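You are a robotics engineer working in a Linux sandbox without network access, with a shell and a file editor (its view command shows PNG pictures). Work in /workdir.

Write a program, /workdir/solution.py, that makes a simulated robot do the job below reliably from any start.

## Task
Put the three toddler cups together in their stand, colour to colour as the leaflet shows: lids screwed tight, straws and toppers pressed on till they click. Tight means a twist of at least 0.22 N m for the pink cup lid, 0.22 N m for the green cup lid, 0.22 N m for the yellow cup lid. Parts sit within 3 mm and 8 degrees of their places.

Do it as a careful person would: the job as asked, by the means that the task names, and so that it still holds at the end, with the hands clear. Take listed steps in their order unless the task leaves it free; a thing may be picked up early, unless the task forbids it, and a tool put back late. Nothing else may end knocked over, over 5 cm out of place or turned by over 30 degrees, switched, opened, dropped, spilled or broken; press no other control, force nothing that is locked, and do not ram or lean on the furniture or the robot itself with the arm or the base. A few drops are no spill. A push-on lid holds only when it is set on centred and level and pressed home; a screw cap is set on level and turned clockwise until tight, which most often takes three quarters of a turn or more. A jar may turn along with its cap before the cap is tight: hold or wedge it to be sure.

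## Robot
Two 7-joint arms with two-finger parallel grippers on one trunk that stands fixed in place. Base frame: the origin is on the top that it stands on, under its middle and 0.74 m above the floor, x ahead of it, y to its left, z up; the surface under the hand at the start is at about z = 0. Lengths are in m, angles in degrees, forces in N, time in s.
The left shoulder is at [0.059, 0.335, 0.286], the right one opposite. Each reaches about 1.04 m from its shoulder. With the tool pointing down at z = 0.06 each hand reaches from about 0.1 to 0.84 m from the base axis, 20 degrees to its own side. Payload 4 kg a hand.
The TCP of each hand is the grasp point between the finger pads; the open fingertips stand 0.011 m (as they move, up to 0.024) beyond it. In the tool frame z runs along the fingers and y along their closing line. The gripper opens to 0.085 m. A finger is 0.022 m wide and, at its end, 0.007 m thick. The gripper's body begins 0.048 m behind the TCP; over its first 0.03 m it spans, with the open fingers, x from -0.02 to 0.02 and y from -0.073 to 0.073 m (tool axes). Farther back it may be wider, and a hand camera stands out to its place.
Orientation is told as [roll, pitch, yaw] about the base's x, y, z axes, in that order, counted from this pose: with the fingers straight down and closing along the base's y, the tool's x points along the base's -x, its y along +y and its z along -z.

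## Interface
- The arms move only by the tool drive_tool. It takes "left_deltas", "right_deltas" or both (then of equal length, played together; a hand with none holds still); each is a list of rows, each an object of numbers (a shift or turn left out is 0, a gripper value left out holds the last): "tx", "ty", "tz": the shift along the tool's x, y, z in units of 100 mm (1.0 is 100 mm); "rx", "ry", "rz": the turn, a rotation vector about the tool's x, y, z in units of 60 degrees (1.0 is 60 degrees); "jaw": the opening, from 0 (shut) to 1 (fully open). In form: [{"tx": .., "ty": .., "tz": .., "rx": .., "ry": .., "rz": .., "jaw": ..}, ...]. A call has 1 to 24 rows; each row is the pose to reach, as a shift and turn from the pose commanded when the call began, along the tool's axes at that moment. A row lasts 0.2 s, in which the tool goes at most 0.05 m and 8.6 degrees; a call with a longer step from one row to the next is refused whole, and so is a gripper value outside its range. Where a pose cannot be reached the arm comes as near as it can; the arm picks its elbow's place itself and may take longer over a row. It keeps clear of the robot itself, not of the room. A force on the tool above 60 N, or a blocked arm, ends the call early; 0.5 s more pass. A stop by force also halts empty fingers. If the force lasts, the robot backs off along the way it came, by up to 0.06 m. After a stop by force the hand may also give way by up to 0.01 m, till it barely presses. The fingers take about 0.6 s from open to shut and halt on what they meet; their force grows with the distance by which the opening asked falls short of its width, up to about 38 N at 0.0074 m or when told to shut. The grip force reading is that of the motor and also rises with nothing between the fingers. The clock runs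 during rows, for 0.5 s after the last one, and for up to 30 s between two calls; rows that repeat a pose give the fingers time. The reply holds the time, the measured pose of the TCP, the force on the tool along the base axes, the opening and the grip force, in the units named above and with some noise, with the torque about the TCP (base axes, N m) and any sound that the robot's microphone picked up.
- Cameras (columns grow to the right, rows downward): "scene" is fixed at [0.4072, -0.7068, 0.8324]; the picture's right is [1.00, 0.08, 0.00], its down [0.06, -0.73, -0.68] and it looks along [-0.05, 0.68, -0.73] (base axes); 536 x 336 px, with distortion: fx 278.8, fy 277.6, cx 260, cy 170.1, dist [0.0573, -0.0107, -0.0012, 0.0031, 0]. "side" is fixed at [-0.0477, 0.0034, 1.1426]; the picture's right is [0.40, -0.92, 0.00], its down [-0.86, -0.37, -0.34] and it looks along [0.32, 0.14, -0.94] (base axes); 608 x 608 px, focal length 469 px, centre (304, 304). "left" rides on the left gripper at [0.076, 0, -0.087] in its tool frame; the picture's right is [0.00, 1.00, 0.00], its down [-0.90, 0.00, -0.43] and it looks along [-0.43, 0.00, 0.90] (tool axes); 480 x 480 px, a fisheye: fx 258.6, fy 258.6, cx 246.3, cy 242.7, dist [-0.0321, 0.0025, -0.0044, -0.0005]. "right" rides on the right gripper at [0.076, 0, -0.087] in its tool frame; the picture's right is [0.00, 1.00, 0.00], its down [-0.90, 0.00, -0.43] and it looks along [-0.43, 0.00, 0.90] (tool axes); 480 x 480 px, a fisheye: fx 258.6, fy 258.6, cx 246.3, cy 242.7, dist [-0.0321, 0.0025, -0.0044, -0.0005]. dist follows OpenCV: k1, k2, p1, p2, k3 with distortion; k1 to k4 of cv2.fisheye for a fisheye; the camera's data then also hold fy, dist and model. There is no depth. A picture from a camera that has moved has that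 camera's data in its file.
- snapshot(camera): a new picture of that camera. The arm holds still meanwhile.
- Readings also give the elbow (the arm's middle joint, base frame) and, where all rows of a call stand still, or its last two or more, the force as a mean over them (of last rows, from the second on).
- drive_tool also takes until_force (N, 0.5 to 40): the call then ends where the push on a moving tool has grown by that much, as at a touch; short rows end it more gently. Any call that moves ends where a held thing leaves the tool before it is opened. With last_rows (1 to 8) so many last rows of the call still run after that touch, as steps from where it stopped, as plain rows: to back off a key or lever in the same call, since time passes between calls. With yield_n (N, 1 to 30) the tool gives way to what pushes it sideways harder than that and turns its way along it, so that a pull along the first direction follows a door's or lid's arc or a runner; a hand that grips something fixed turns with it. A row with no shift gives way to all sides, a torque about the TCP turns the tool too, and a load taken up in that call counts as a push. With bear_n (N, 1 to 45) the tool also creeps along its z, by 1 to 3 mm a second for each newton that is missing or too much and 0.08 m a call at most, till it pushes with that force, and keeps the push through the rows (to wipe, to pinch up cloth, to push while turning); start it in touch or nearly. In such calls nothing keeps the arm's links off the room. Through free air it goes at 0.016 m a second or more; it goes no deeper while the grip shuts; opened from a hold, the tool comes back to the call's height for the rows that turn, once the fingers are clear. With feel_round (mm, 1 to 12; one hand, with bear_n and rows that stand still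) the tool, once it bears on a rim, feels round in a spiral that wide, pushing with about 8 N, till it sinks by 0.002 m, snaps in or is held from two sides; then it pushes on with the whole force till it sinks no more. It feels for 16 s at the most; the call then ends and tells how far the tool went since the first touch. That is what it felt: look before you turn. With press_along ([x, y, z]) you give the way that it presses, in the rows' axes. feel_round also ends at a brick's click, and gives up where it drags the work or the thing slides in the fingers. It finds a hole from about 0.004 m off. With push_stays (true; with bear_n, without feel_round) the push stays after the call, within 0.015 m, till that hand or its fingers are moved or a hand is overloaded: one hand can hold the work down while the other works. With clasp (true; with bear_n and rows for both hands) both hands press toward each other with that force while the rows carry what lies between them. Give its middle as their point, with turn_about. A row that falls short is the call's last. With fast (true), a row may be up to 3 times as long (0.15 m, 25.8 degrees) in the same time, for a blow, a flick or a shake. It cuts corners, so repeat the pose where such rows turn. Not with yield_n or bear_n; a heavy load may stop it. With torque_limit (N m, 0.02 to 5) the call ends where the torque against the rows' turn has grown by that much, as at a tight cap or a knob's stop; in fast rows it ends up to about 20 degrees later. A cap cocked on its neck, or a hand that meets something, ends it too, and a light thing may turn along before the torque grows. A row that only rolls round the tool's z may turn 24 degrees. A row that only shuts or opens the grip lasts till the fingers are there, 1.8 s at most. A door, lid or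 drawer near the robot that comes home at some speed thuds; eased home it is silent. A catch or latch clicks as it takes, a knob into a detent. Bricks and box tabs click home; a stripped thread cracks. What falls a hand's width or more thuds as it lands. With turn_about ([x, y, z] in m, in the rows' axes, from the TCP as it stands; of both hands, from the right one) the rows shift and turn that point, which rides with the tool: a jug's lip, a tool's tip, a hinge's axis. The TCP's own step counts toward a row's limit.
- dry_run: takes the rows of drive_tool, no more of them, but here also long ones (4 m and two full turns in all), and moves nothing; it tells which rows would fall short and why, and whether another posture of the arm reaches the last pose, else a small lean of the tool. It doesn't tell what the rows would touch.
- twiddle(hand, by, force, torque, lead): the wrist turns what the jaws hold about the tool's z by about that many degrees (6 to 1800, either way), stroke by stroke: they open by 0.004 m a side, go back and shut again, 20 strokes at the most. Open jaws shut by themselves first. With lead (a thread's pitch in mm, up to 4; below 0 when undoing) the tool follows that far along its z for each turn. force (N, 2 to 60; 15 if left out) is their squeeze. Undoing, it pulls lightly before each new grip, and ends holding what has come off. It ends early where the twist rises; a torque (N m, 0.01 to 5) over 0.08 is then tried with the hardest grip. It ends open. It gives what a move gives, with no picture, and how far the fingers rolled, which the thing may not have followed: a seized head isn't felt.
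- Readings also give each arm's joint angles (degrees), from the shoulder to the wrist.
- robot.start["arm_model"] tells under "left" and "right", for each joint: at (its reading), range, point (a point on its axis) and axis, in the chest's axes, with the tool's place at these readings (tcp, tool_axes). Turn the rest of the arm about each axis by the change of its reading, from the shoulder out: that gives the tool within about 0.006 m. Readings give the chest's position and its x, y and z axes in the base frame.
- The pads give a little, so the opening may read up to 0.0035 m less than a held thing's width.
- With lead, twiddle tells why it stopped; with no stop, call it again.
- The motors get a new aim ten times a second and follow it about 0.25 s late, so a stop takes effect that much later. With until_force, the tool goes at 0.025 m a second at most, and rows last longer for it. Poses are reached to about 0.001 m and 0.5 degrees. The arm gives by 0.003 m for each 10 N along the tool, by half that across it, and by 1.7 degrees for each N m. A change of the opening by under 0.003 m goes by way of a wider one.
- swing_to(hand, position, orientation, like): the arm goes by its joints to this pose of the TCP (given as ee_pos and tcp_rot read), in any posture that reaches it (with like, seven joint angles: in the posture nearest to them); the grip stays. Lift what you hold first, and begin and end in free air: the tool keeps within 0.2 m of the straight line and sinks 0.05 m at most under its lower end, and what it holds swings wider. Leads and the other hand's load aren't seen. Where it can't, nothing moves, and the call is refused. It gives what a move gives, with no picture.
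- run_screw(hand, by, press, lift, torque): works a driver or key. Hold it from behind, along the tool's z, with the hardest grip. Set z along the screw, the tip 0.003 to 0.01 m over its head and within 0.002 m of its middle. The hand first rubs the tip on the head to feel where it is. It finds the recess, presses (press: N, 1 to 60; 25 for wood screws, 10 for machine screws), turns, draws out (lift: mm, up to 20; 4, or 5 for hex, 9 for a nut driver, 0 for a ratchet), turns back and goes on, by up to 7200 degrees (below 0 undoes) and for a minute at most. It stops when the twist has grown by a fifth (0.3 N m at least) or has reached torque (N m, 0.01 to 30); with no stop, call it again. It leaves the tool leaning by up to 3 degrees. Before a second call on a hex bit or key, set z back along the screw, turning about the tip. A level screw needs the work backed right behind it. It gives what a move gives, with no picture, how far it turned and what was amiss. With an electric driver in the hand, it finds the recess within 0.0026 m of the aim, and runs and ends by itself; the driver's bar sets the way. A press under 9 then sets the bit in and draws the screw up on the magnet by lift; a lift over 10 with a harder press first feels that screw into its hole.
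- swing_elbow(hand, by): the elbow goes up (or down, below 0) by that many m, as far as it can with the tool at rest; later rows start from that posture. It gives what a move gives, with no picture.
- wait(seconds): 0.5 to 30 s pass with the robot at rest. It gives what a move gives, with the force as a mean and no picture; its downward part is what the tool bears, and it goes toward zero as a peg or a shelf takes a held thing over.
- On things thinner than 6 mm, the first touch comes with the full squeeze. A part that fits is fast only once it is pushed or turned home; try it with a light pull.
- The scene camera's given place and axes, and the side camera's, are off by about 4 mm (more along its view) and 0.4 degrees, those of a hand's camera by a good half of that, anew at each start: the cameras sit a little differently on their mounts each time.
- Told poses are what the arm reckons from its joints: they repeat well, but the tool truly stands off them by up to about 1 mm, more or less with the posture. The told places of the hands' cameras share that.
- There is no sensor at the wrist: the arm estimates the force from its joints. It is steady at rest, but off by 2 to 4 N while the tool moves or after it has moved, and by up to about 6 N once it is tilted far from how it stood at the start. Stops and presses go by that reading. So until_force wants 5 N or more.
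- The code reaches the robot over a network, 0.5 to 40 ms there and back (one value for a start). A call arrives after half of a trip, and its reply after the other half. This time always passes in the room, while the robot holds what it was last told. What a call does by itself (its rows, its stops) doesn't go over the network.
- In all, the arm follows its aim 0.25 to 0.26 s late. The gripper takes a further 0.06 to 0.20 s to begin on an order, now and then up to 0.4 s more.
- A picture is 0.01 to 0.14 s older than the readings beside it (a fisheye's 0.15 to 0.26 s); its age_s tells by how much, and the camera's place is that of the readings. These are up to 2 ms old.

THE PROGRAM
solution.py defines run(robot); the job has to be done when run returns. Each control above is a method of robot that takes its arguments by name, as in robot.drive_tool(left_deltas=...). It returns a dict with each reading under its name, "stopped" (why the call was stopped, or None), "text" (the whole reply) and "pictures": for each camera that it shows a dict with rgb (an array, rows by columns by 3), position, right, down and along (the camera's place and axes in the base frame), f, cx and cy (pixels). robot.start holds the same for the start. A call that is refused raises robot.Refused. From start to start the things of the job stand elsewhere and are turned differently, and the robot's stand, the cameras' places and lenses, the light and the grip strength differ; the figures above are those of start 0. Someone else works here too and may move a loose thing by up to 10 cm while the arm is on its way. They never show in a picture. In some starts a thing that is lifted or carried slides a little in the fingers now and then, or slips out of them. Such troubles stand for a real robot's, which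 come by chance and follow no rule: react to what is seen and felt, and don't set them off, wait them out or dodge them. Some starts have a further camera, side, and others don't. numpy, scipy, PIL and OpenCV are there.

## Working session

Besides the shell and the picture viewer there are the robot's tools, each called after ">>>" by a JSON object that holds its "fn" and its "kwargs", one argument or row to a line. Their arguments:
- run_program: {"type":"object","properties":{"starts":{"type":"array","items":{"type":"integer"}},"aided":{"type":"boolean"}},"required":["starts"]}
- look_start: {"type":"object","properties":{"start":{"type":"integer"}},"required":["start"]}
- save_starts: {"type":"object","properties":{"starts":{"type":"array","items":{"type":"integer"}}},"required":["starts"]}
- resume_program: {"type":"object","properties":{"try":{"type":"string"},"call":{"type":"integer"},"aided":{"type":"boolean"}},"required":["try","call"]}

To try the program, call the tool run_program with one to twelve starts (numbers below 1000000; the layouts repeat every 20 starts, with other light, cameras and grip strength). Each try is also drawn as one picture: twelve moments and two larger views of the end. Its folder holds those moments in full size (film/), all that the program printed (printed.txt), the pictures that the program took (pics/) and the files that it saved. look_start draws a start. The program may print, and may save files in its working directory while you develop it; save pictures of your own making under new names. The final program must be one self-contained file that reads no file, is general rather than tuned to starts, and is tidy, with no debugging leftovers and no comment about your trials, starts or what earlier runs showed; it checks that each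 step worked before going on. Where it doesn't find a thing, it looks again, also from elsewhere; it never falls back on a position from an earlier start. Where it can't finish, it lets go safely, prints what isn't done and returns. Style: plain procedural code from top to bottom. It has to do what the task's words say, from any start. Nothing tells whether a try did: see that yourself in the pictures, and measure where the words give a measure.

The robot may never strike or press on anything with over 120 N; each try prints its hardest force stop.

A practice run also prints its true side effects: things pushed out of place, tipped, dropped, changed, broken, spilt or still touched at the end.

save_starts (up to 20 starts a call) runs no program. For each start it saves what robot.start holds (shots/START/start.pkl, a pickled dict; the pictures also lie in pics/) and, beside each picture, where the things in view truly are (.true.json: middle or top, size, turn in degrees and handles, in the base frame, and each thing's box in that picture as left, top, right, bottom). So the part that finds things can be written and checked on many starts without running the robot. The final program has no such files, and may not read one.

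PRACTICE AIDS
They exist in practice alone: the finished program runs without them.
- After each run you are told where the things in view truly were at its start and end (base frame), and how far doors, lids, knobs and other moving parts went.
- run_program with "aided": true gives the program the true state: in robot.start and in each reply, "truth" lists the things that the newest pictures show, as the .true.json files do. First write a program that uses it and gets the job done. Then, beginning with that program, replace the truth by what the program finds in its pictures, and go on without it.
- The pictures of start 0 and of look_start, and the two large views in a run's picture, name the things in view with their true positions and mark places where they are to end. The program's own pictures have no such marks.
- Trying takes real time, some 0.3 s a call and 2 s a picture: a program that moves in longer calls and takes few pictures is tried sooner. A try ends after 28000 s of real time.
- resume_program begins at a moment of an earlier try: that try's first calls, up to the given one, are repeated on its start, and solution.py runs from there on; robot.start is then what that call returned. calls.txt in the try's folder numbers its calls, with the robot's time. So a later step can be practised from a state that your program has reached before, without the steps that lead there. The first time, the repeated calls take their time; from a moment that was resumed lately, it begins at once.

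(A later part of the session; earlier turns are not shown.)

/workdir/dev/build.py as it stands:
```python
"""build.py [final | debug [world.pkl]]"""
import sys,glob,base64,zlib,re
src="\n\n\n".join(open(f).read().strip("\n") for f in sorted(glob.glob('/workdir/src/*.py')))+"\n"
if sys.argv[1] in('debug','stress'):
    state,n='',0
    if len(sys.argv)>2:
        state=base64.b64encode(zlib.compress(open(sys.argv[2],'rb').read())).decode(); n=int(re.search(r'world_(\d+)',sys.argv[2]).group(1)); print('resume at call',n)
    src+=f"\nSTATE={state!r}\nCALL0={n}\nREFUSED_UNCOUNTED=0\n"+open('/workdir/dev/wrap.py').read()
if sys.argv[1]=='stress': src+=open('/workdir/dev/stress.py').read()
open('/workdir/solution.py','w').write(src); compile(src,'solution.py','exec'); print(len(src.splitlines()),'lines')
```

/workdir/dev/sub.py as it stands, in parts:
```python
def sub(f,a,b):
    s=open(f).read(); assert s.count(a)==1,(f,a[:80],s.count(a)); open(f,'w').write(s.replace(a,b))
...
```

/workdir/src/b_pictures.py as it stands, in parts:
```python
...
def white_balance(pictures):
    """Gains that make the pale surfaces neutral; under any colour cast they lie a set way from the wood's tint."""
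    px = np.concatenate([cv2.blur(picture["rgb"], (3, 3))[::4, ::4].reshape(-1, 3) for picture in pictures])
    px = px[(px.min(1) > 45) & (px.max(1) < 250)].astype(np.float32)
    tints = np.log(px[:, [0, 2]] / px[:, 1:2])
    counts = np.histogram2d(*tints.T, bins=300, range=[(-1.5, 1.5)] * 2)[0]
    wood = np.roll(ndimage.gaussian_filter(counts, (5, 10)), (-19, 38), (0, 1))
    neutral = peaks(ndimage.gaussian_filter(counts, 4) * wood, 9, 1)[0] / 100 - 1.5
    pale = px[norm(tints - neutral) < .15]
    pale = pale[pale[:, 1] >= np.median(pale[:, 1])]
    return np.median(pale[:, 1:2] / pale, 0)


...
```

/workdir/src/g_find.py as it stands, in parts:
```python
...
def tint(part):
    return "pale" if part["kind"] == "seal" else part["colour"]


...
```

```bash
cd /workdir; cat src/k_job.py
```

```text
# ---------------------------------------------------------------- handling a part

def reach_in(hand, tcp, axes):
    """Goes the last stretch along the fingers."""
    for back, step in ((STAND_OFF, .015), (.012, .01), (0, .004)):
        if not is_near(hand, tcp - back * axes[:, 2], axes, .001, .5):
            if drive(hand, tcp - back * axes[:, 2], axes, step, until_force=10)["stopped"]:
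                raise RuntimeError("the fingers met something")
    align(hand, tcp, axes)


def let_go(hand, opening):
    """Opens the fingers and draws them back along themselves."""
    set_opening(hand, opening)
    for part in world["parts"]:
        if part["holder"] == hand:
            part.update(pose=held_pose(part), holder=None)
    tcp, axes = tool_pose(hand)
    drive(hand, tcp - STAND_OFF * axes[:, 2], axes, .012)
    if opening < PEEP:
        set_opening(hand, PEEP)


def come_up_to(part, rest):
    """Looks at a part from two sides and ends before it; returns the plan for carrying it, or None."""
    views = []
    for _ in range(8):
        plan = part["pose"] and plan_carry(part, rest)
        if not plan:
            return None
        hand, stance = plan["hand"], plan["pick"]
        tcp, axes = tool_on(part["pose"], plan["grip"]["in hand"], stance["closing"])
        before, middle = tcp - STAND_OFF * axes[:, 2], middle_of(part["kind"], part["pose"])
        if len(views) == 2 and is_near(hand, before, axes, .008, 6):
            return plan
        part["hand"] = hand
        ready(hand, max(stance["opening"], PEEP))
        spot = not views and viewpoint(hand, part, middle, axes, stance["joints"], .3 * (not is_upright(part["pose"])))
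        go(hand, *(spot or (before, axes, stance["joints"])))
        views = views[-1:] + [look(hand)]
        if any(it is part for it in refresh(views[-1], middle)):
            views = []
        elif not measure(part, views):
            views = []
            inspect(part)
    raise RuntimeError("its place stays unsure")


def pick_up(part, rest=None):
    """Takes a part in a grip that suits its seat, or a resting pose; returns the stance for that, or None."""
    plan = come_up_to(part, rest)
    if not plan:
        return None
    hand, grip, stance, up = plan["hand"], plan["grip"], plan["pick"], lift_for(part)
    ready(hand, stance["opening"])
    reach_in(hand, *tool_on(part["pose"], grip["in hand"], stance["closing"]))
    set_opening(hand, 0)
    if abs(opening_of(hand) - grip["width"]) > .004:
        let_go(hand, stance["opening"])
        raise RuntimeError("the fingers missed it")
    tcp, axes = tool_pose(hand)
    foot, axis = (part["pose"][0] - tcp) @ axes, part["pose"][1] @ axes
    part.update({"holder": hand, "pose": None, "width": opening_of(hand), "clicked": False, "carried": True,
                 "down": -UP @ axes, "in hand": (foot * [1, 0, 1], unit(axis * [1, 0, 1]))})
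    if rise(hand, up, until_force=12)["stopped"]:
        raise RuntimeError("it is caught on something")
    return plan["put"]


def is_held(part):
    return opening_of(part["holder"]) > .6 * part["width"]


def press_down(part, lowest, force):
    """Lowers a held part slowly till its foot is at this height; returns whether it bore on something first."""
    for _ in range(3):
        way = held_pose(part)[0][2] - lowest
        if way > .0005 and rise(part["holder"], -min(way, .024), .001, until_force=force)["stopped"]:
            return True
        if way <= .024:
            break
    return False


def click_home(part, hand, force):
    """Presses a millimetre at a time and stops at the click, since any more may lever the straw out."""
    unloaded = world["readings"][hand + "_ft_force"][2]
    for _ in range(12):
        if not part["clicked"] and world["readings"][hand + "_ft_force"][2] < unloaded + force:
            rise(hand, -.001)


def insert(part, closing):
    """Lowers a part that hangs over its seat into it; whether it went home."""
    hand, kind, seat = part["holder"], part["kind"], seat_of(part)[0]
    align(hand, *tool_on((at_height(seat, HOVER[kind]), UP), part["in hand"], closing))
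    tcp, axes = tool_on((at_height(seat, ENTRY[kind] + .004), UP), part["in hand"], closing)
    if drive(hand, tcp, axes, .005, until_force=8)["stopped"]:
        return False
    align(hand, tcp, axes)
    for force in (7, 8, 10):
        if kind not in CLICKING:
            press_down(part, seat[2] - .007, force)
        elif not part["clicked"] and not press_down(part, seat[2] + .003, force):
            click_home(part, hand, force)
        height = held_pose(part)[0][2]
        if part["clicked"] or (kind not in CLICKING and height < seat[2] + HOME_WITHIN[kind]):
            return part["clicked"] or height > seat[2] - .005
        if force < 10 and height > ENTRY[kind] - .004:
            command("drive_tool", **{hand + "_deltas": [{"tz": 0.}]}, bear_n=7, feel_round=3,
                    press_along=(-UP @ axes).tolist())
    return False


def hang_over_seat(part, stance):
    """Carries a part over its seat, measuring both on the way; returns the stance as corrected."""
    hand, lift = part["holder"], hover_of(part)
    tcp, axes = tool_on(seat_of(part), part["in hand"], stance["closing"])
    mouth = at_height(seat_of(part)[0], MOUTH[part["kind"]])
    spot, views = viewpoint(hand, beneath(part), mouth, axes, stance["joints"]), []
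    for _ in range(5):
        go(hand, *(spot or (tcp + lift * UP, axes, stance["joints"])))
        views = views[-1:] + [look(hand)]
        if not is_held(part):
            raise RuntimeError("it has slipped out of the fingers")
        measure_in_hand(part, views[-1])
        if measure_seat(part, views):
            part["seat missed"] = 0
        elif len(views) == 2:
            part["seat missed"] += 1
            raise RuntimeError("its seat isn't where it was")
        stance = plan_put(part, seat_of(part), lift, stance["joints"])
        tcp, axes = tool_on(seat_of(part), part["in hand"], stance["closing"])
        if not spot and len(views) == 2 and is_near(hand, tcp + lift * UP, axes, .008, 6):
            return stance
        spot = None
    raise RuntimeError("it won't hang steady over its seat")


def put_in_stand(part, stance):
    hand = part["holder"]
    for _ in range(3):
        stance = hang_over_seat(part, stance)
        if insert(part, stance["closing"]):
            break
        rise(hand, HOVER[part["kind"]] - held_pose(part)[0][2])
    else:
        raise RuntimeError("it won't go in")
    let_go(hand, stance["opening"])
    foot, axis = part["pose"]
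    part.update(pose=(at_height(foot + SHOWS_FROM[part["kind"]] * axis, seat_of(part)[0][2]), UP), seated=True)
    if not is_seen_seated(part, hand):
        part.update(pose=None, seated=False)
        raise RuntimeError("it isn't seen in its seat")


def press_straw_in(straw):
    """Takes a straw that has sprung out of its lid by its collar, below any topper, and clicks it in again."""
    options, grips = [], [grip for grip in grips_of("straw", STRAW_COLLAR) if 45 <= grip["lean"] <= 75]
    for hand in HANDS:
        things = obstacles(hand, straw, parked(other(hand))[2])
        for grip in grips:
            ways = grip["cost"] < 2 and stances(hand, "straw", seat_of(straw), grip, 0, things)
            if ways:
                cost = ways["cost"] + .2 * travel(ways["joints"], joints_of(hand)) + 3 * abs(grip["lean"] - 60)
                cost += 50 * straw["failed with"].count(hand)
                options.append((cost.min(), hand, grip, stance_at(ways, cost.argmin())))
    if not options:
        raise RuntimeError("there is no way to take hold of it")
    _, hand, grip, stance = min(options, key=lambda option: option[0])
    straw["hand"] = hand
    ready(hand, PEEP)
    tcp, axes = tool_on(seat_of(straw), grip["in hand"], stance["closing"])
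    go(hand, tcp - STAND_OFF * axes[:, 2], axes, stance["joints"])
    views = [look(hand)]
    measure_stand(views)
    if not measure_stack(beneath(straw), views):
        raise RuntimeError("its lid isn't where it was")
    set_opening(hand, stance["opening"])
    reach_in(hand, *tool_on(seat_of(straw), grip["in hand"], stance["closing"]))
    set_opening(hand, 0)
    if abs(opening_of(hand) - grip["width"]) < .005:
        click_home(straw, hand, 10)
    let_go(hand, stance["opening"])
    if not straw["clicked"]:
        raise RuntimeError("it won't click in")


def put_down(part, goal, stance):
    hand = part["holder"]
    for _ in range(2):
        tcp, axes = tool_on(goal, part["in hand"], stance["closing"])
        go(hand, tcp + LIFT * UP, axes, stance["joints"])
        measure_in_hand(part, look(hand))
        stance = plan_put(part, goal, LIFT, stance["joints"])
        tcp, axes = tool_on(goal, part["in hand"], stance["closing"])
        if is_near(hand, tcp + LIFT * UP, axes, .01, 8):
            break
    if not drive(hand, tcp + .006 * UP, axes, .005, until_force=7)["stopped"]:
        drive(hand, tcp - .001 * UP, axes, .001, until_force=5)
    let_go(hand, stance["opening"])


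def relay(part):
    """Lays a part down where, and turned so that, it can be taken for its seat."""
    rest = plan_relay(part)
    stance = rest and pick_up(part, rest)
    if stance:
        put_down(part, rest, stance)


def nudge(part):
    """Pushes a part out of a place where the fingers can't get round it, and finds it again."""
    plan = plan_nudge(part)
    if plan:
        hand, tcp, axes, stroke = (plan[key] for key in ("hand", "tcp", "axes", "stroke"))
        part["hand"] = hand
        ready(hand, 0)
        go(hand, tcp - STAND_OFF * axes[:, 2], axes, plan["joints"])
        reach_in(hand, tcp, axes)
        drive(hand, tcp + stroke, axes, .003, until_force=7)
        end = tool_pose(hand)[0]
        drive(hand, end - STAND_OFF * axes[:, 2], axes, .012)
        part["pose"] = part["pose"][0] + (end - tcp) * [1, 1, 0], part["pose"][1]
        inspect(part)


def set_aside(part):
    """Puts a part that is still held down in a free place, at worst by dropping it from just above."""
    hand = part["holder"]
    if hand_clearance(hand_shape(hand), *tool_pose(hand), obstacles(hand)) < .003:
        rise(hand, max(.02, HOVER[part["kind"]] - held_pose(part)[0][2]), until_force=12)
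    for rest in resting_places(part["kind"], RESTS[part["kind"]][:2], tool_pose(hand)[0], 4):
        if stances(hand, part["kind"], rest, part, LIFT, obstacles(hand)):
            put_down(part, rest, plan_put(part, rest, LIFT, joints_of(hand)))
            return
    spot = resting_places(part["kind"], [0], tool_pose(hand)[0], 1)[0][0]
    go(hand, spot + .15 * UP, leaning(0, 0))
    rise(hand, .002 - hand_clearance(hand_shape(hand), *tool_pose(hand), obstacles(hand)), .005, until_force=6)
    let_go(hand, min(part["width"] + .02, FULL_OPENING))


# ---------------------------------------------------------------- screwing a lid on

def roll_room(hand, way, most, lid):
    """How far the hand can roll about its axis, clockwise (1) or back (-1)."""
    tcp, axes = tool_pose(hand)
    angles = np.arange(4, most + 1, 4.)
    room = hand_clearance(hand_spheres(LID_OPENING), tcp, axes @ spin(2, np.radians(way * angles)),
                          obstacles(hand, lid))
    free = (room > .001) & (way * SIDE[hand] * joints_of(hand)[6] + angles < 135)
    return 4. * np.cumprod(free).sum()


def plan_screwing(lid):
    """Stances for one hand over the lid and for the other one round the cup."""
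    cup, best = part_of("cup", lid["colour"]), None
    turning = next(grip for grip in grips_of("lid") if grip["lean"] == 0)
    holds = [grip for grip in grips_of("cup", CUP_WAIST) if 45 <= grip["lean"] <= 75 and grip["cost"] < 2]
    for hand in HANDS:
        over = stances(hand, "lid", lid["pose"], turning, 0, obstacles(hand, lid, parked(other(hand))[2]))
        if not over:
            continue
        cost = over["cost"] + .3 * np.abs(SIDE[hand] * over["joints"][:, 6] - 30) + 30 * (hand != lid["hand"])
        cost += 100 * lid["failed with"].count(hand)
        for i in [i for i in np.argsort(cost) if abs(over["joints"][i, 2]) < 45 and abs(over["joints"][i, 4]) < 90][:30]:
            if best and cost[i] + 60 > best["cost"]:
                break
            swept = [obstacles(other(hand), cup, over["joints"][i] + np.eye(7)[6] * SIDE[hand] * angle)
                     for angle in (0, TIGHTENING_STROKE)]
            things = *swept[0][:2], np.r_[swept[0][2], swept[1][2]]
            for grip in holds:
                beside = stances(other(hand), "cup", cup["pose"], grip, 0, things)
                if beside and (not best or cost[i] + beside["cost"].min() < best["cost"]):
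                    best = {"hand": hand, "cost": cost[i] + beside["cost"].min(), "turning": turning, "holding": grip,
                            "over": stance_at(over, i), "beside": stance_at(beside, beside["cost"].argmin())}
    if not best:
        raise RuntimeError("the cup can't be held while its lid is turned")
    return best


def straddle(hand, lid, plan):
    """Looks at a lid from just above and lowers the open fingers round it."""
    views = [look(hand)]
    measure_stand(views)
    if not measure_stack(lid, views):
        raise RuntimeError("the lid isn't on its cup")
    height, tilt = lid_offset(lid, views)
    if not lid["turned"] and (height > LID_SET_ON + .004 or tilt > 6):
        lid.update(seated=False, pose=None)
        raise RuntimeError("the lid isn't level on its cup")
    reach_in(hand, *tool_on((at_height(lid["pose"][0], SEATED["lid"] + .004), UP), plan["turning"]["in hand"],
                            plan["over"]["closing"]))


def run_down(hand, lid):
    """Turns a lid down its thread in long strokes, pressing lightly."""
    tcp, axes = tool_pose(hand)
    back = roll_room(hand, -1, 96, lid)
    room = back + roll_room(hand, 1, 124 - back, lid)
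    if room < TIGHTENING_STROKE:
        raise RuntimeError("there is no room to turn the lid")
    count = int(np.ceil(RUN_DOWN / room))
    lid["turned"] = True
    for stroke in range(count):
        roll(hand, -RUN_DOWN / count if stroke else -back, 20)
        align(hand, tcp, axes @ spin(2, np.radians(-back)), 1)
        set_opening(hand, 0)
        if abs(opening_of(hand) - HOLDS["lid"][0][2]) > .004:
            raise RuntimeError("the fingers missed the lid")
        roll(hand, RUN_DOWN / count, 12, bear_n=7)
        set_opening(hand, LID_OPENING)
    lid["pose"] = at_height(lid["pose"][0], SEATED["lid"]), UP


def twists_felt(hand):
    """The twist about the upright that the turning hand and the holding hand feel."""
    return np.array([world["readings"][hand + "_torque"][2], -world["readings"][other(hand) + "_torque"][2]])


def tighten(hand):
    """Turns a lid on in small steps while the other hand holds its cup; returns the twist reached."""
    tcp, axes = tool_pose(hand)
    for _ in range(20):
        set_opening(hand, 0)
        unloaded, twist, turned = twists_felt(hand), 0, 0
        while twist < TIGHT and turned < TIGHTENING_STROKE:
            step = 2 if twist > .1 or not turned else 4
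            roll(hand, step, 1)
            turned, twist = turned + step, np.min(twists_felt(hand) - unloaded)
        set_opening(hand, LID_OPENING)
        if twist > TIGHT_ENOUGH:
            break
        align(hand, tcp, axes)
    return twist


def screw_on(lid):
    """Runs a lid down its thread, then holds the cup with the other hand and turns the lid tight."""
    plan = plan_screwing(lid)
    hand, holder, over, beside = plan["hand"], other(plan["hand"]), plan["over"], plan["beside"]
    lid["hand"] = hand
    ready(hand, LID_OPENING)
    tcp, axes = tool_on(lid["pose"], plan["turning"]["in hand"], over["closing"])
    go(hand, tcp + STAND_OFF * UP, axes, over["joints"])
    if not lid["turned"]:
        straddle(hand, lid, plan)
        run_down(hand, lid)
        rise(hand, STAND_OFF)
    views = [look(hand)]
    measure_stand(views)
    measure_stack(lid, views)

    ready(holder, beside["opening"])
    waist, waist_axes = tool_on(part_of("cup", lid["colour"])["pose"], plan["holding"]["in hand"], beside["closing"])
    go(holder, waist - STAND_OFF * waist_axes[:, 2], waist_axes, beside["joints"])
    reach_in(holder, waist, waist_axes)
    set_opening(holder, 0)
    if abs(opening_of(holder) - plan["holding"]["width"]) > .004:
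        raise RuntimeError("the fingers missed the cup")
    go(hand, tcp + STAND_OFF * UP, axes, over["joints"])
    straddle(hand, lid, plan)
    twist = tighten(hand)

    rise(hand, STAND_OFF)
    views = [look(hand)]
    park(hand)
    let_go(holder, beside["opening"])
    height, tilt = lid_offset(lid, views + [look(holder)])
    if twist < TIGHT_ENOUGH or abs(height - SEATED["lid"]) > .003 or tilt > 6:
        raise RuntimeError("the lid doesn't come tight and level")


# ---------------------------------------------------------------- the job

def fit(part):
    """Takes a part from where it lies to its place in the stand."""
    if world["unsure"] or part["pose"] is None:
        survey()
    if part["seat missed"] > 1 and beneath(part):
        beneath(part).update(seated=False, done=False, pose=None, turned=False)
        part["seat missed"] = 0
        raise RuntimeError("the part beneath it is missing")
    if part["clicked"] and part["pose"] and norm(part["pose"][0] - seat_of(part)[0]) < .006:
        part.update(pose=seat_of(part), seated=True)
    if not part["seated"]:
        stance = pick_up(part)
        if not stance and part["tries"] == 1:   # there may be more room once the others of its kind are in
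            return
        for remedy in (inspect, relay, nudge, relay):
            if not stance and part["pose"]:
                remedy(part)
                stance = pick_up(part)
        if not stance:
            world["doubted"] += [middle_of(part["kind"], part["pose"])] if part["pose"] else []
            raise RuntimeError("it can't be found or reached")
        put_in_stand(part, stance)
    if part["kind"] == "lid":
        screw_on(part)
    if part["kind"] == "straw" and not part["clicked"]:
        press_straw_in(part)
    part["done"] = True


def free_hand(hand):
    """Opens a hand that is close to something, and draws it back."""
    if hand_clearance(hand_spheres(opening_of(hand)), *tool_pose(hand), obstacles(hand)) < .01:
        let_go(hand, min(opening_of(hand) + .012, FULL_OPENING))


def recover():
    """Empties and frees both hands after a setback."""
    for part in world["parts"]:
        for _ in range(3):
            if part["holder"] and is_held(part):
                attempt(set_aside, part)
        if part["holder"]:
            attempt(let_go if is_held(part) else set_opening, part["holder"], min(part["width"] + .012, FULL_OPENING))
            part.update(holder=None, pose=None)
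    for hand in sorted(HANDS, key=lambda hand: tool_pose(hand)[1][2, 2]):
        attempt(free_hand, hand)
    world["unsure"] = True


def next_part():
    """The next part in the leaflet's order, leaving awkward ones till the end of their step."""
    waiting = [part for part in world["parts"]
               if not part["done"] and part["tries"] < TRIES and (not beneath(part) or beneath(part)["done"])]
    return min(waiting, default=None, key=lambda part: (STEPS.index(part["kind"]), part["tries"], not part["pose"]))


def run(robot):
    parts = [{"kind": kind, "colour": colour, "pose": None, "holder": None, "hand": None, "seated": False,
              "carried": False, "clicked": False, "turned": False, "done": False, "tries": 0, "seat missed": 0,
              "score": 0, "failed with": []} for kind in STEPS for colour in COLOURS]
    world.update(robot=robot, readings=robot.start, parts=parts, current=None, unsure=False, surveys=0, doubted=[],
                 gains={}, lever={}, mount={hand: np.zeros(6) for hand in HANDS})
    if attempt(get_bearings, robot.start) or attempt(get_bearings, robot.start):
        while part := next_part():
            world["current"] = part
            part["tries"] += 1
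            if not attempt(fit, part):
                part["failed with"].append(part["hand"])
                recover()
    world["current"] = None
    for hand in HANDS:
        attempt(park, hand)
    left = [f"{part['colour']} {part['kind']}" for part in parts if not part["done"]]
    print("Not done: " + ", ".join(left) if left else "All three cups are together.")
```

```bash
cd /workdir; cat dev/a9.py; cat dev/wrap.py; cat dev/fakeall.sh; cat dev/pops.py
```

```text
"""replay first surveys: a9.py [cast r,g,b] RUN..."""
exec(open('dev/load.py').read())
def inspect(p): p['insp']=1
args=sys.argv[1:]; cast=None
if ',' in args[0]: cast=np.array(eval(args.pop(0)))
for run in args:
    first=int(re.search(r'world_(\d+)',sorted(glob.glob(run+'/world_*'))[0]).group(1)); N=[n for n in picnums(run) if n<=first]
    setworld(run,0); R=[pickle.load(open(f'{run}/pic_{n:04d}.pkl','rb')) for n in N]; T=[t for r in R for t in r[3] or []]; R=R[:12]
    if cast is not None:
        for r in R: r[1]['rgb']=u8(r[1]['rgb']*cast)
    was={k:world.pop(k) for k in ('stand','corner','leaflet','trays')}; P0=[dict(p) for p in world['parts']]
    for h in HANDS: world['gains'][h]=white_balance([r[1] for r in R if r[0]==h])
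    for p in world['parts']: p.update(pose=None,carried=False)
    world['doubted']=[]; V=[make_view(*r[:3]) for r in R]; t0=time.time(); st=find_stand(V)
    if st is None: print(run,'NO STAND'); continue
    world['stand']=st; find_room(V); take_stock(V)
    d=max(np.abs(np.ravel(world[k])-np.ravel(was[k]))[[0,1]].max() for k in was); out=[]
    for p in world['parts']:
        nm=p['colour'][0]+p['kind']
        if not p['pose']: out.append(nm+':MISSING'); continue
        m=middle_of(p['kind'],p['pose']); t=truth_of({'truth':T},p['kind'],m)
        if not t:
            q=min((norm(m-middle_of(q['kind'],q['pose'])) for q in P0 if q['kind']==p['kind'] and q['pose']),default=1)
            if q>.008 or p['colour']!='yellow' or p['kind']=='seal': out.append(f"{nm}:?{p['score']:.2f}")
        elif norm(t['centre']-m)>(.016 if p['kind']=='seal' else .012) or p['score']<.42: out.append(f"{nm}:{p['score']:.2f}/{1000*norm(t['centre']-m):.0f}mm")
    print(run[5:],f"{time.time()-t0:.0f}s room {d*1000:.0f}mm mean {np.mean([p['score'] for p in world['parts'] if p['pose']]):.3f} (was {np.mean([p['score'] for p in P0 if p['pose']]):.3f}, missing {sum(not p['pose'] for p in P0)})",' '.join(out),flush=True); del V,R


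# ======================================================= DEV WRAPPER
import pickle, time, traceback, re, copy, base64, zlib, builtins
DBG = {"n": CALL0, "truth": {}, "calls": [], "log": None, "brief": []}
np.set_printoptions(precision=4, suppress=True, linewidth=200)
def _say(*a):
    if DBG["log"] is None: DBG["log"] = open("log.txt", "w")
    builtins.print(f"[{DBG['n']} {world['readings']['time_s']:.0f}s]", *a, file=DBG["log"], flush=True)
def print(*a):
    _say("PRINT", *a); builtins.print(f"[{DBG['n']} {world['readings']['time_s']:.0f}s]", " ".join(map(str, a))[:110])
_command = command
def command(name, **a):
    DBG["n"] += 1
    robot = world["robot"]; box = {}
    class Spy:
        Refused = robot.Refused
        def __getattr__(self, k):
            def f(**kw):
                try: box["r"] = getattr(robot, k)(**kw)
                except robot.Refused as e:
                    _say("REFUSED", k, str(e)[:200]); DBG["n"] -= REFUSED_UNCOUNTED; raise
                return box["r"]
            return f
    world["robot"] = Spy()
    try: return _command(name, **a)
    finally:
        world["robot"] = robot
        r = box.get("r")
        if r:
            slim = {k: v for k, v in r.items() if k not in ("pictures",)}
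            DBG["calls"].append((DBG["n"], name, a, slim))
            if name == "snapshot" and "rgb" in r["pictures"][a["camera"]]:
                with open(f"pic_{DBG['n']:04d}.pkl", "wb") as f:
                    pickle.dump((a["camera"], r["pictures"][a["camera"]], {k: v for k, v in world["readings"].items() if k != "pictures"}, r.get("truth")), f)
            if r.get("truth"): DBG["truth"] = r["truth"]
            heard = re.findall(r"heard[^\n]*", r["text"])
            h = a.get("hand") or ("left" if "left_deltas" in a else "right")
            opts = {k: v for k, v in a.items() if k in ("bear_n", "feel_round", "until_force", "torque_limit")}
            if r.get("stopped") or heard or "feel_round" in a:
                _say("  cmd", name, h, opts, "stopped:", r.get("stopped"), heard, "pos", r.get(h + "_ee_pos"), "F", r.get(h + "_ft_force"), r["text"][-400:].replace("\n", " ") if "feel_round" in a else "")
def _truth(part, pose):
    if pose is None: return ""
    names = {"boot": "boot", "cup": "toddler", "seal": "seal", "lid": "lid", "straw": "drinking", "topper": "topper"}
    m = middle_of(part["kind"], pose)
    T = [t for t in DBG["truth"] if names[part["kind"]] in t["name"] and norm(np.array(t["centre"]) - m) < .04]
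    if not T: return "no truth"
    t = min(T, key=lambda t: norm(np.array(t["centre"]) - m))
    return f"err {np.round((m - t['centre']) * 1000, 1)} tilt {angle_between(pose[1], UP):.1f}/{t['tilt']}"
def _wrap(name, before=None, after=None):
    f = globals()[name]
    def g(*a, **k):
        if before: before(*a, **k)
        t0 = time.process_time(); r = f(*a, **k)
        if after: DBG["cpu"] = time.process_time() - t0; after(r, *a, **k)
        return r
    globals()[name] = g
def _nm(p): return p["colour"] + " " + p["kind"]
def _dump(tag):
    w = {k: v for k, v in world.items() if k != "robot"}
    w["readings"] = {k: v for k, v in w["readings"].items() if k != "pictures"}
    pickle.dump(w, open(f"world_{DBG['n']:04d}_{tag}.pkl", "wb"))
_scores = [0]
_wrap("close_fit", after=lambda r, *a, **k: _scores.append(r[1]))
_wrap("fit", before=lambda p: (_dump("fit"), _say("=== FIT", _nm(p), "try", p["tries"], None if p["pose"] is None else (middle_of(p["kind"], p["pose"]), p["pose"][1]))))
_wrap("screw_on", before=lambda p: (_dump("screw"), _say("--- SCREW", _nm(p))))
_wrap("put_in_stand", before=lambda p, s: _dump("put"))
_wrap("relay", before=lambda p: _say("--- RELAY", _nm(p)))
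_wrap("nudge", before=lambda p: _say("--- NUDGE", _nm(p)))
_wrap("plan_nudge", after=lambda r, p: _say("nudge plan", r and (r["hand"], round(r["cost"]), r["tcp"], r["stroke"]), f"cpu {DBG['cpu']:.0f}"))
_wrap("plan_relay", after=lambda r, p: _say("relay plan", r, f"cpu {DBG['cpu']:.0f}"))
_wrap("press_straw_in", before=lambda p: _say("--- PRESS STRAW", _nm(p)))
_wrap("click_home", after=lambda r, p, h, f: _say("click_home", p["clicked"], "z", tool_pose(h)[0][2], "F", world["readings"][h + "_ft_force"]))
_wrap("inspect", before=lambda p: _say("--- INSPECT", _nm(p), p.get("score")), after=lambda r, p: _say("inspected", p.get("score"), p["pose"] and middle_of(p["kind"], p["pose"]), _truth(p, p["pose"])))
_wrap("set_aside", before=lambda p: _say("--- SET ASIDE", _nm(p)))
_wrap("survey", before=lambda: _say("--- SURVEY"))
_wrap("take_stock", after=lambda r, v: _say("stock", f"cpu {DBG['cpu']:.0f}", world["stand"], " ".join(f"{p['colour'][0]}{p['kind']}:" + ("MISSING" if p["pose"] is None else f"{p.get('score', 0):.2f}t{angle_between(p['pose'][1], UP):.0f}") for p in loose_parts())))
_wrap("calibrate", after=lambda r, h, v: _say("calibrate", h, world["mount"][h] * 1000, world["stand"]))
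def _plan(r, p, *a, **k):
    if len(a) > 1: return
    if r: _say("plan", r["hand"], f"cost {r['cost']:.0f} lean {np.degrees(np.arctan2(r['grip']['in hand'][1][0], -r['grip']['in hand'][1][2])):.0f} w {r['grip']['width']} open {r['pick']['opening']:.3f}/{r['put']['opening']:.3f} cpu {DBG['cpu']:.1f}")
    else: _say("plan NONE", f"cpu {DBG['cpu']:.1f}")
_wrap("plan_carry", after=_plan)
_wrap("route", after=lambda r, h, g, m, *a: (r is None or len(r) > 1 or DBG["cpu"] > 3) and _say("route", h, m, a[1] and "LOW", r and len(r), f"cpu {DBG['cpu']:.1f}"))
_wrap("measure", after=lambda r, p, v: _say("measure", len(v), f"score {p.get('score', 1):.2f}", middle_of(p["kind"], p["pose"]), _truth(p, p["pose"])))
_wrap("refresh", after=lambda r, v, pt: r and _say("GONE", [(_nm(p), p["pose"] and middle_of(p["kind"], p["pose"])) for p in r]))
_wrap("measure_in_hand", before=lambda p, v: DBG.update(was=p["in hand"]), after=lambda r, p, v: _say("in hand", f"w {opening_of(p['holder']):.4f}", "CHANGED" if DBG["was"] is not p["in hand"] else "", np.round(1000 * (p["in hand"][0] - DBG["was"][0]), 1), f"{angle_between(p['in hand'][1], DBG['was'][1]):.1f}", _truth(p, held_pose(p))))
_wrap("measure_stack", after=lambda r, p, v: _say("stack", _nm(p), r, f"score {_scores[-1]:.2f}", p["pose"][0], "off ring", np.round(1000 * (p["pose"][0] - ring_place(p["colour"], 0))[:2], 1), _truth(p, p["pose"])))
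_wrap("measure_seat", after=lambda r, p, v: _say("seat", r, seat_of(p)[0], _truth(beneath(p), beneath(p)["pose"]) if beneath(p) else ""))
_wrap("lid_offset", after=lambda r, p, v: _say("lid offset", f"{r[0]:.4f} tilt {r[1]:.1f}", _truth(p, (at_height(p["pose"][0], r[0]), UP))))
_wrap("measure_stand", after=lambda r, v: _say("stand", r, world["stand"]))
_wrap("insert", after=lambda r, p, *a: _say("insert", r, "foot", held_pose(p)[0], "F", world["readings"][p["holder"] + "_ft_force"]))
_wrap("set_opening", after=lambda r, h, o: o == 0 and _say("gripped", h, opening_of(h), world["readings"][h + "_grip_force"], "F", world["readings"][h + "_ft_force"]))
_wrap("plan_screwing", after=lambda r, l: _say("screw plan", r["hand"], f"cost {r['cost']:.0f} cpu {DBG['cpu']:.0f}", r["over"]["joints"].round(), r["beside"]["joints"].round()))
_wrap("tighten", after=lambda r, h: _say("tighten", r))
_wrap("roll", after=lambda r, h, d, s, **k: (k or s == 1) and _say("roll", h, round(d), k, "z", r[h + "_ee_pos"][2], "T", r[h + "_torque"][2], r[other(h) + "_torque"][2], "F", r[h + "_ft_force"], "j", np.round(r[h + "_joint angles"]).astype(int)))
_run = run
def run(robot):
    try:
        if STATE:
            def restore(start):
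                w = pickle.loads(zlib.decompress(base64.b64decode(STATE))); w.pop("readings")
                fresh = world["parts"]
                for p, q in zip(fresh, w.pop("parts")):
                    p.update(q)
                    if not p["done"]: p.update({"tries": 0, "failed with": []})
                world.update(w); world["current"] = None
            globals()["get_bearings"] = restore
        _run(robot)
    except BaseException:
        builtins.print(traceback.format_exc()[-900:]); _say(traceback.format_exc())
    finally:
        _dump("end"); _say("END", f"cpu {time.process_time():.0f}")
        pickle.dump(DBG["calls"], open("calls.pkl", "wb"))
#!/bin/bash
cd /workdir; export OMP_NUM_THREADS=1 OPENBLAS_NUM_THREADS=1
echo "$@" | tr ' ' '\n' | xargs -P2 -I{} sh -c 'timeout ${T:-240} python3 dev/fake.py {} > v/fake{}.txt 2>&1'
for s in "$@"; do cat v/fake$s.txt; grep -h "RELAY\|!!!\|route.*None" v/fake$s/log.txt | cut -c1-150 | head -8; done
import pickle,re,sys,glob,numpy as np
for run in sys.argv[1:]:
    try: C=pickle.load(open(run+'/calls.pkl','rb'))
    except Exception: continue
    L=open(run+'/log.txt').read().splitlines(); fits=[(int(l[1:].split()[0]),' '.join(l.split()[4:6])) for l in L if '=== FIT' in l]
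    out=[]
    for i,(n,name,a,r) in enumerate(C):
        hd=re.findall('heard: ([^\n]*)',r['text'])
        if hd:
            h=a.get('hand') or ('left' if 'left_deltas' in a else 'right'); rows=a.get(h+'_deltas')
            who=[w for k,w in fits if k<n][-1]
            kind='jaw' if rows and 'jaw' in rows[0] else 'feel' if 'feel_round' in a else 'uf%s'%a['until_force'] if 'until_force' in a else name[:5]
            rot=r[h+'_tcp_rot']
            out.append(f"   {n} {who:14s} {kind:6s} {hd} z {r[h+'_ee_pos'][2]:.4f} Fz {r[h+'_ft_force'][2]} tilt {max(abs(rot[0]),abs(rot[1])):.0f} {'STOP' if r.get('stopped') else ''} dz next {C[i+1][3][h+'_ee_pos'][2]-r[h+'_ee_pos'][2]:.4f} F next {C[i+1][3][h+'_ft_force'][2]}")
    print(run); print('\n'.join(out))
```

```bash
cd /workdir; export OMP_NUM_THREADS=1 OPENBLAS_NUM_THREADS=1
python3 - <<'E'
exec(open('dev/sub.py').read())
sub('src/b_pictures.py','''    return np.median(pale[:, 1:2] / pale, 0)
''','''    return np.median(pale[:, 1:2] / pale, 0) * max(1, 185 / np.median(pale[:, 1]))
''')
sub('src/b_pictures.py','''    """Gains that make the pale surfaces neutral; under any colour cast they lie a set way from the wood's tint."""''','''    """Gains that make the pale surfaces neutral and bright; under any cast their tint lies a set way from wood's."""''')
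sub('src/k_job.py','''        for i in [i for i in np.argsort(cost) if abs(over["joints"][i, 2]) < 45 and abs(over["joints"][i, 4]) < 90][:30]:
''','''        compact = (np.abs(over["joints"][:, [2, 4]]) < [45, 90]).all(1)
        for i in [i for i in np.argsort(cost) if compact[i]][:30]:
''')
E
awk 'length>120{print FILENAME": "FNR}' src/*.py
ls runs | tail -22
(python3 dev/a9.py 0.6,0.6,0.6 runs/023_start300 runs/023_start307 runs/023_start311 runs/023_start317 > v/t1.txt 2>&1 &  python3 dev/a9.py runs/023_start30[0245] runs/023_start307 > v/t2.txt 2>&1; wait); cat v/t1.txt v/t2.txt
```

```text
019_start201
019_start203
019_start206
019_start208
019_start209
019_start213
019_start215
019_start216
019_start218
019_start219
020_start28
021_start28
022_start28
023_start300
023_start302
023_start304
023_start305
023_start307
023_start310
023_start311
023_start314
023_start317
023_start300 33s room 0mm mean 0.776 (was 0.777, missing 0) 
023_start307 43s room 92mm mean 0.708 (was 0.755, missing 4) gseal:0.41/1mm yseal:0.29/2mm ylid:?0.62
023_start311 28s room 0mm mean 0.804 (was 0.799, missing 0) 
023_start317 32s room 0mm mean 0.777 (was 0.778, missing 0) yseal:0.39/2mm
023_start300 32s room 0mm mean 0.774 (was 0.777, missing 0) 
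023_start302 32s room 2mm mean 0.774 (was 0.781, missing 0) 
023_start304 26s room 2mm mean 0.784 (was 0.785, missing 0) 
023_start305 31s room 2mm mean 0.772 (was 0.777, missing 0) 
023_start307 34s room 92mm mean 0.802 (was 0.755, missing 4) yseal:0.41/2mm ylid:?0.84
```

```bash
cd /workdir; export OMP_NUM_THREADS=1 OPENBLAS_NUM_THREADS=1
rm -rf src_v5; cp -r src src_v5
dev/fakeall.sh 0 7; python3 dev/build.py debug; wc solution.py
```

```text
--- layout 0
[715 990s] All three cups are together.
    sim 990s swing 403s calls 715 cpu 34s
--- layout 7
[716 964s] All three cups are together.
    sim 964s swing 379s calls 716 cpu 29s
2402 lines
  2402  14867 117900 solution.py
```

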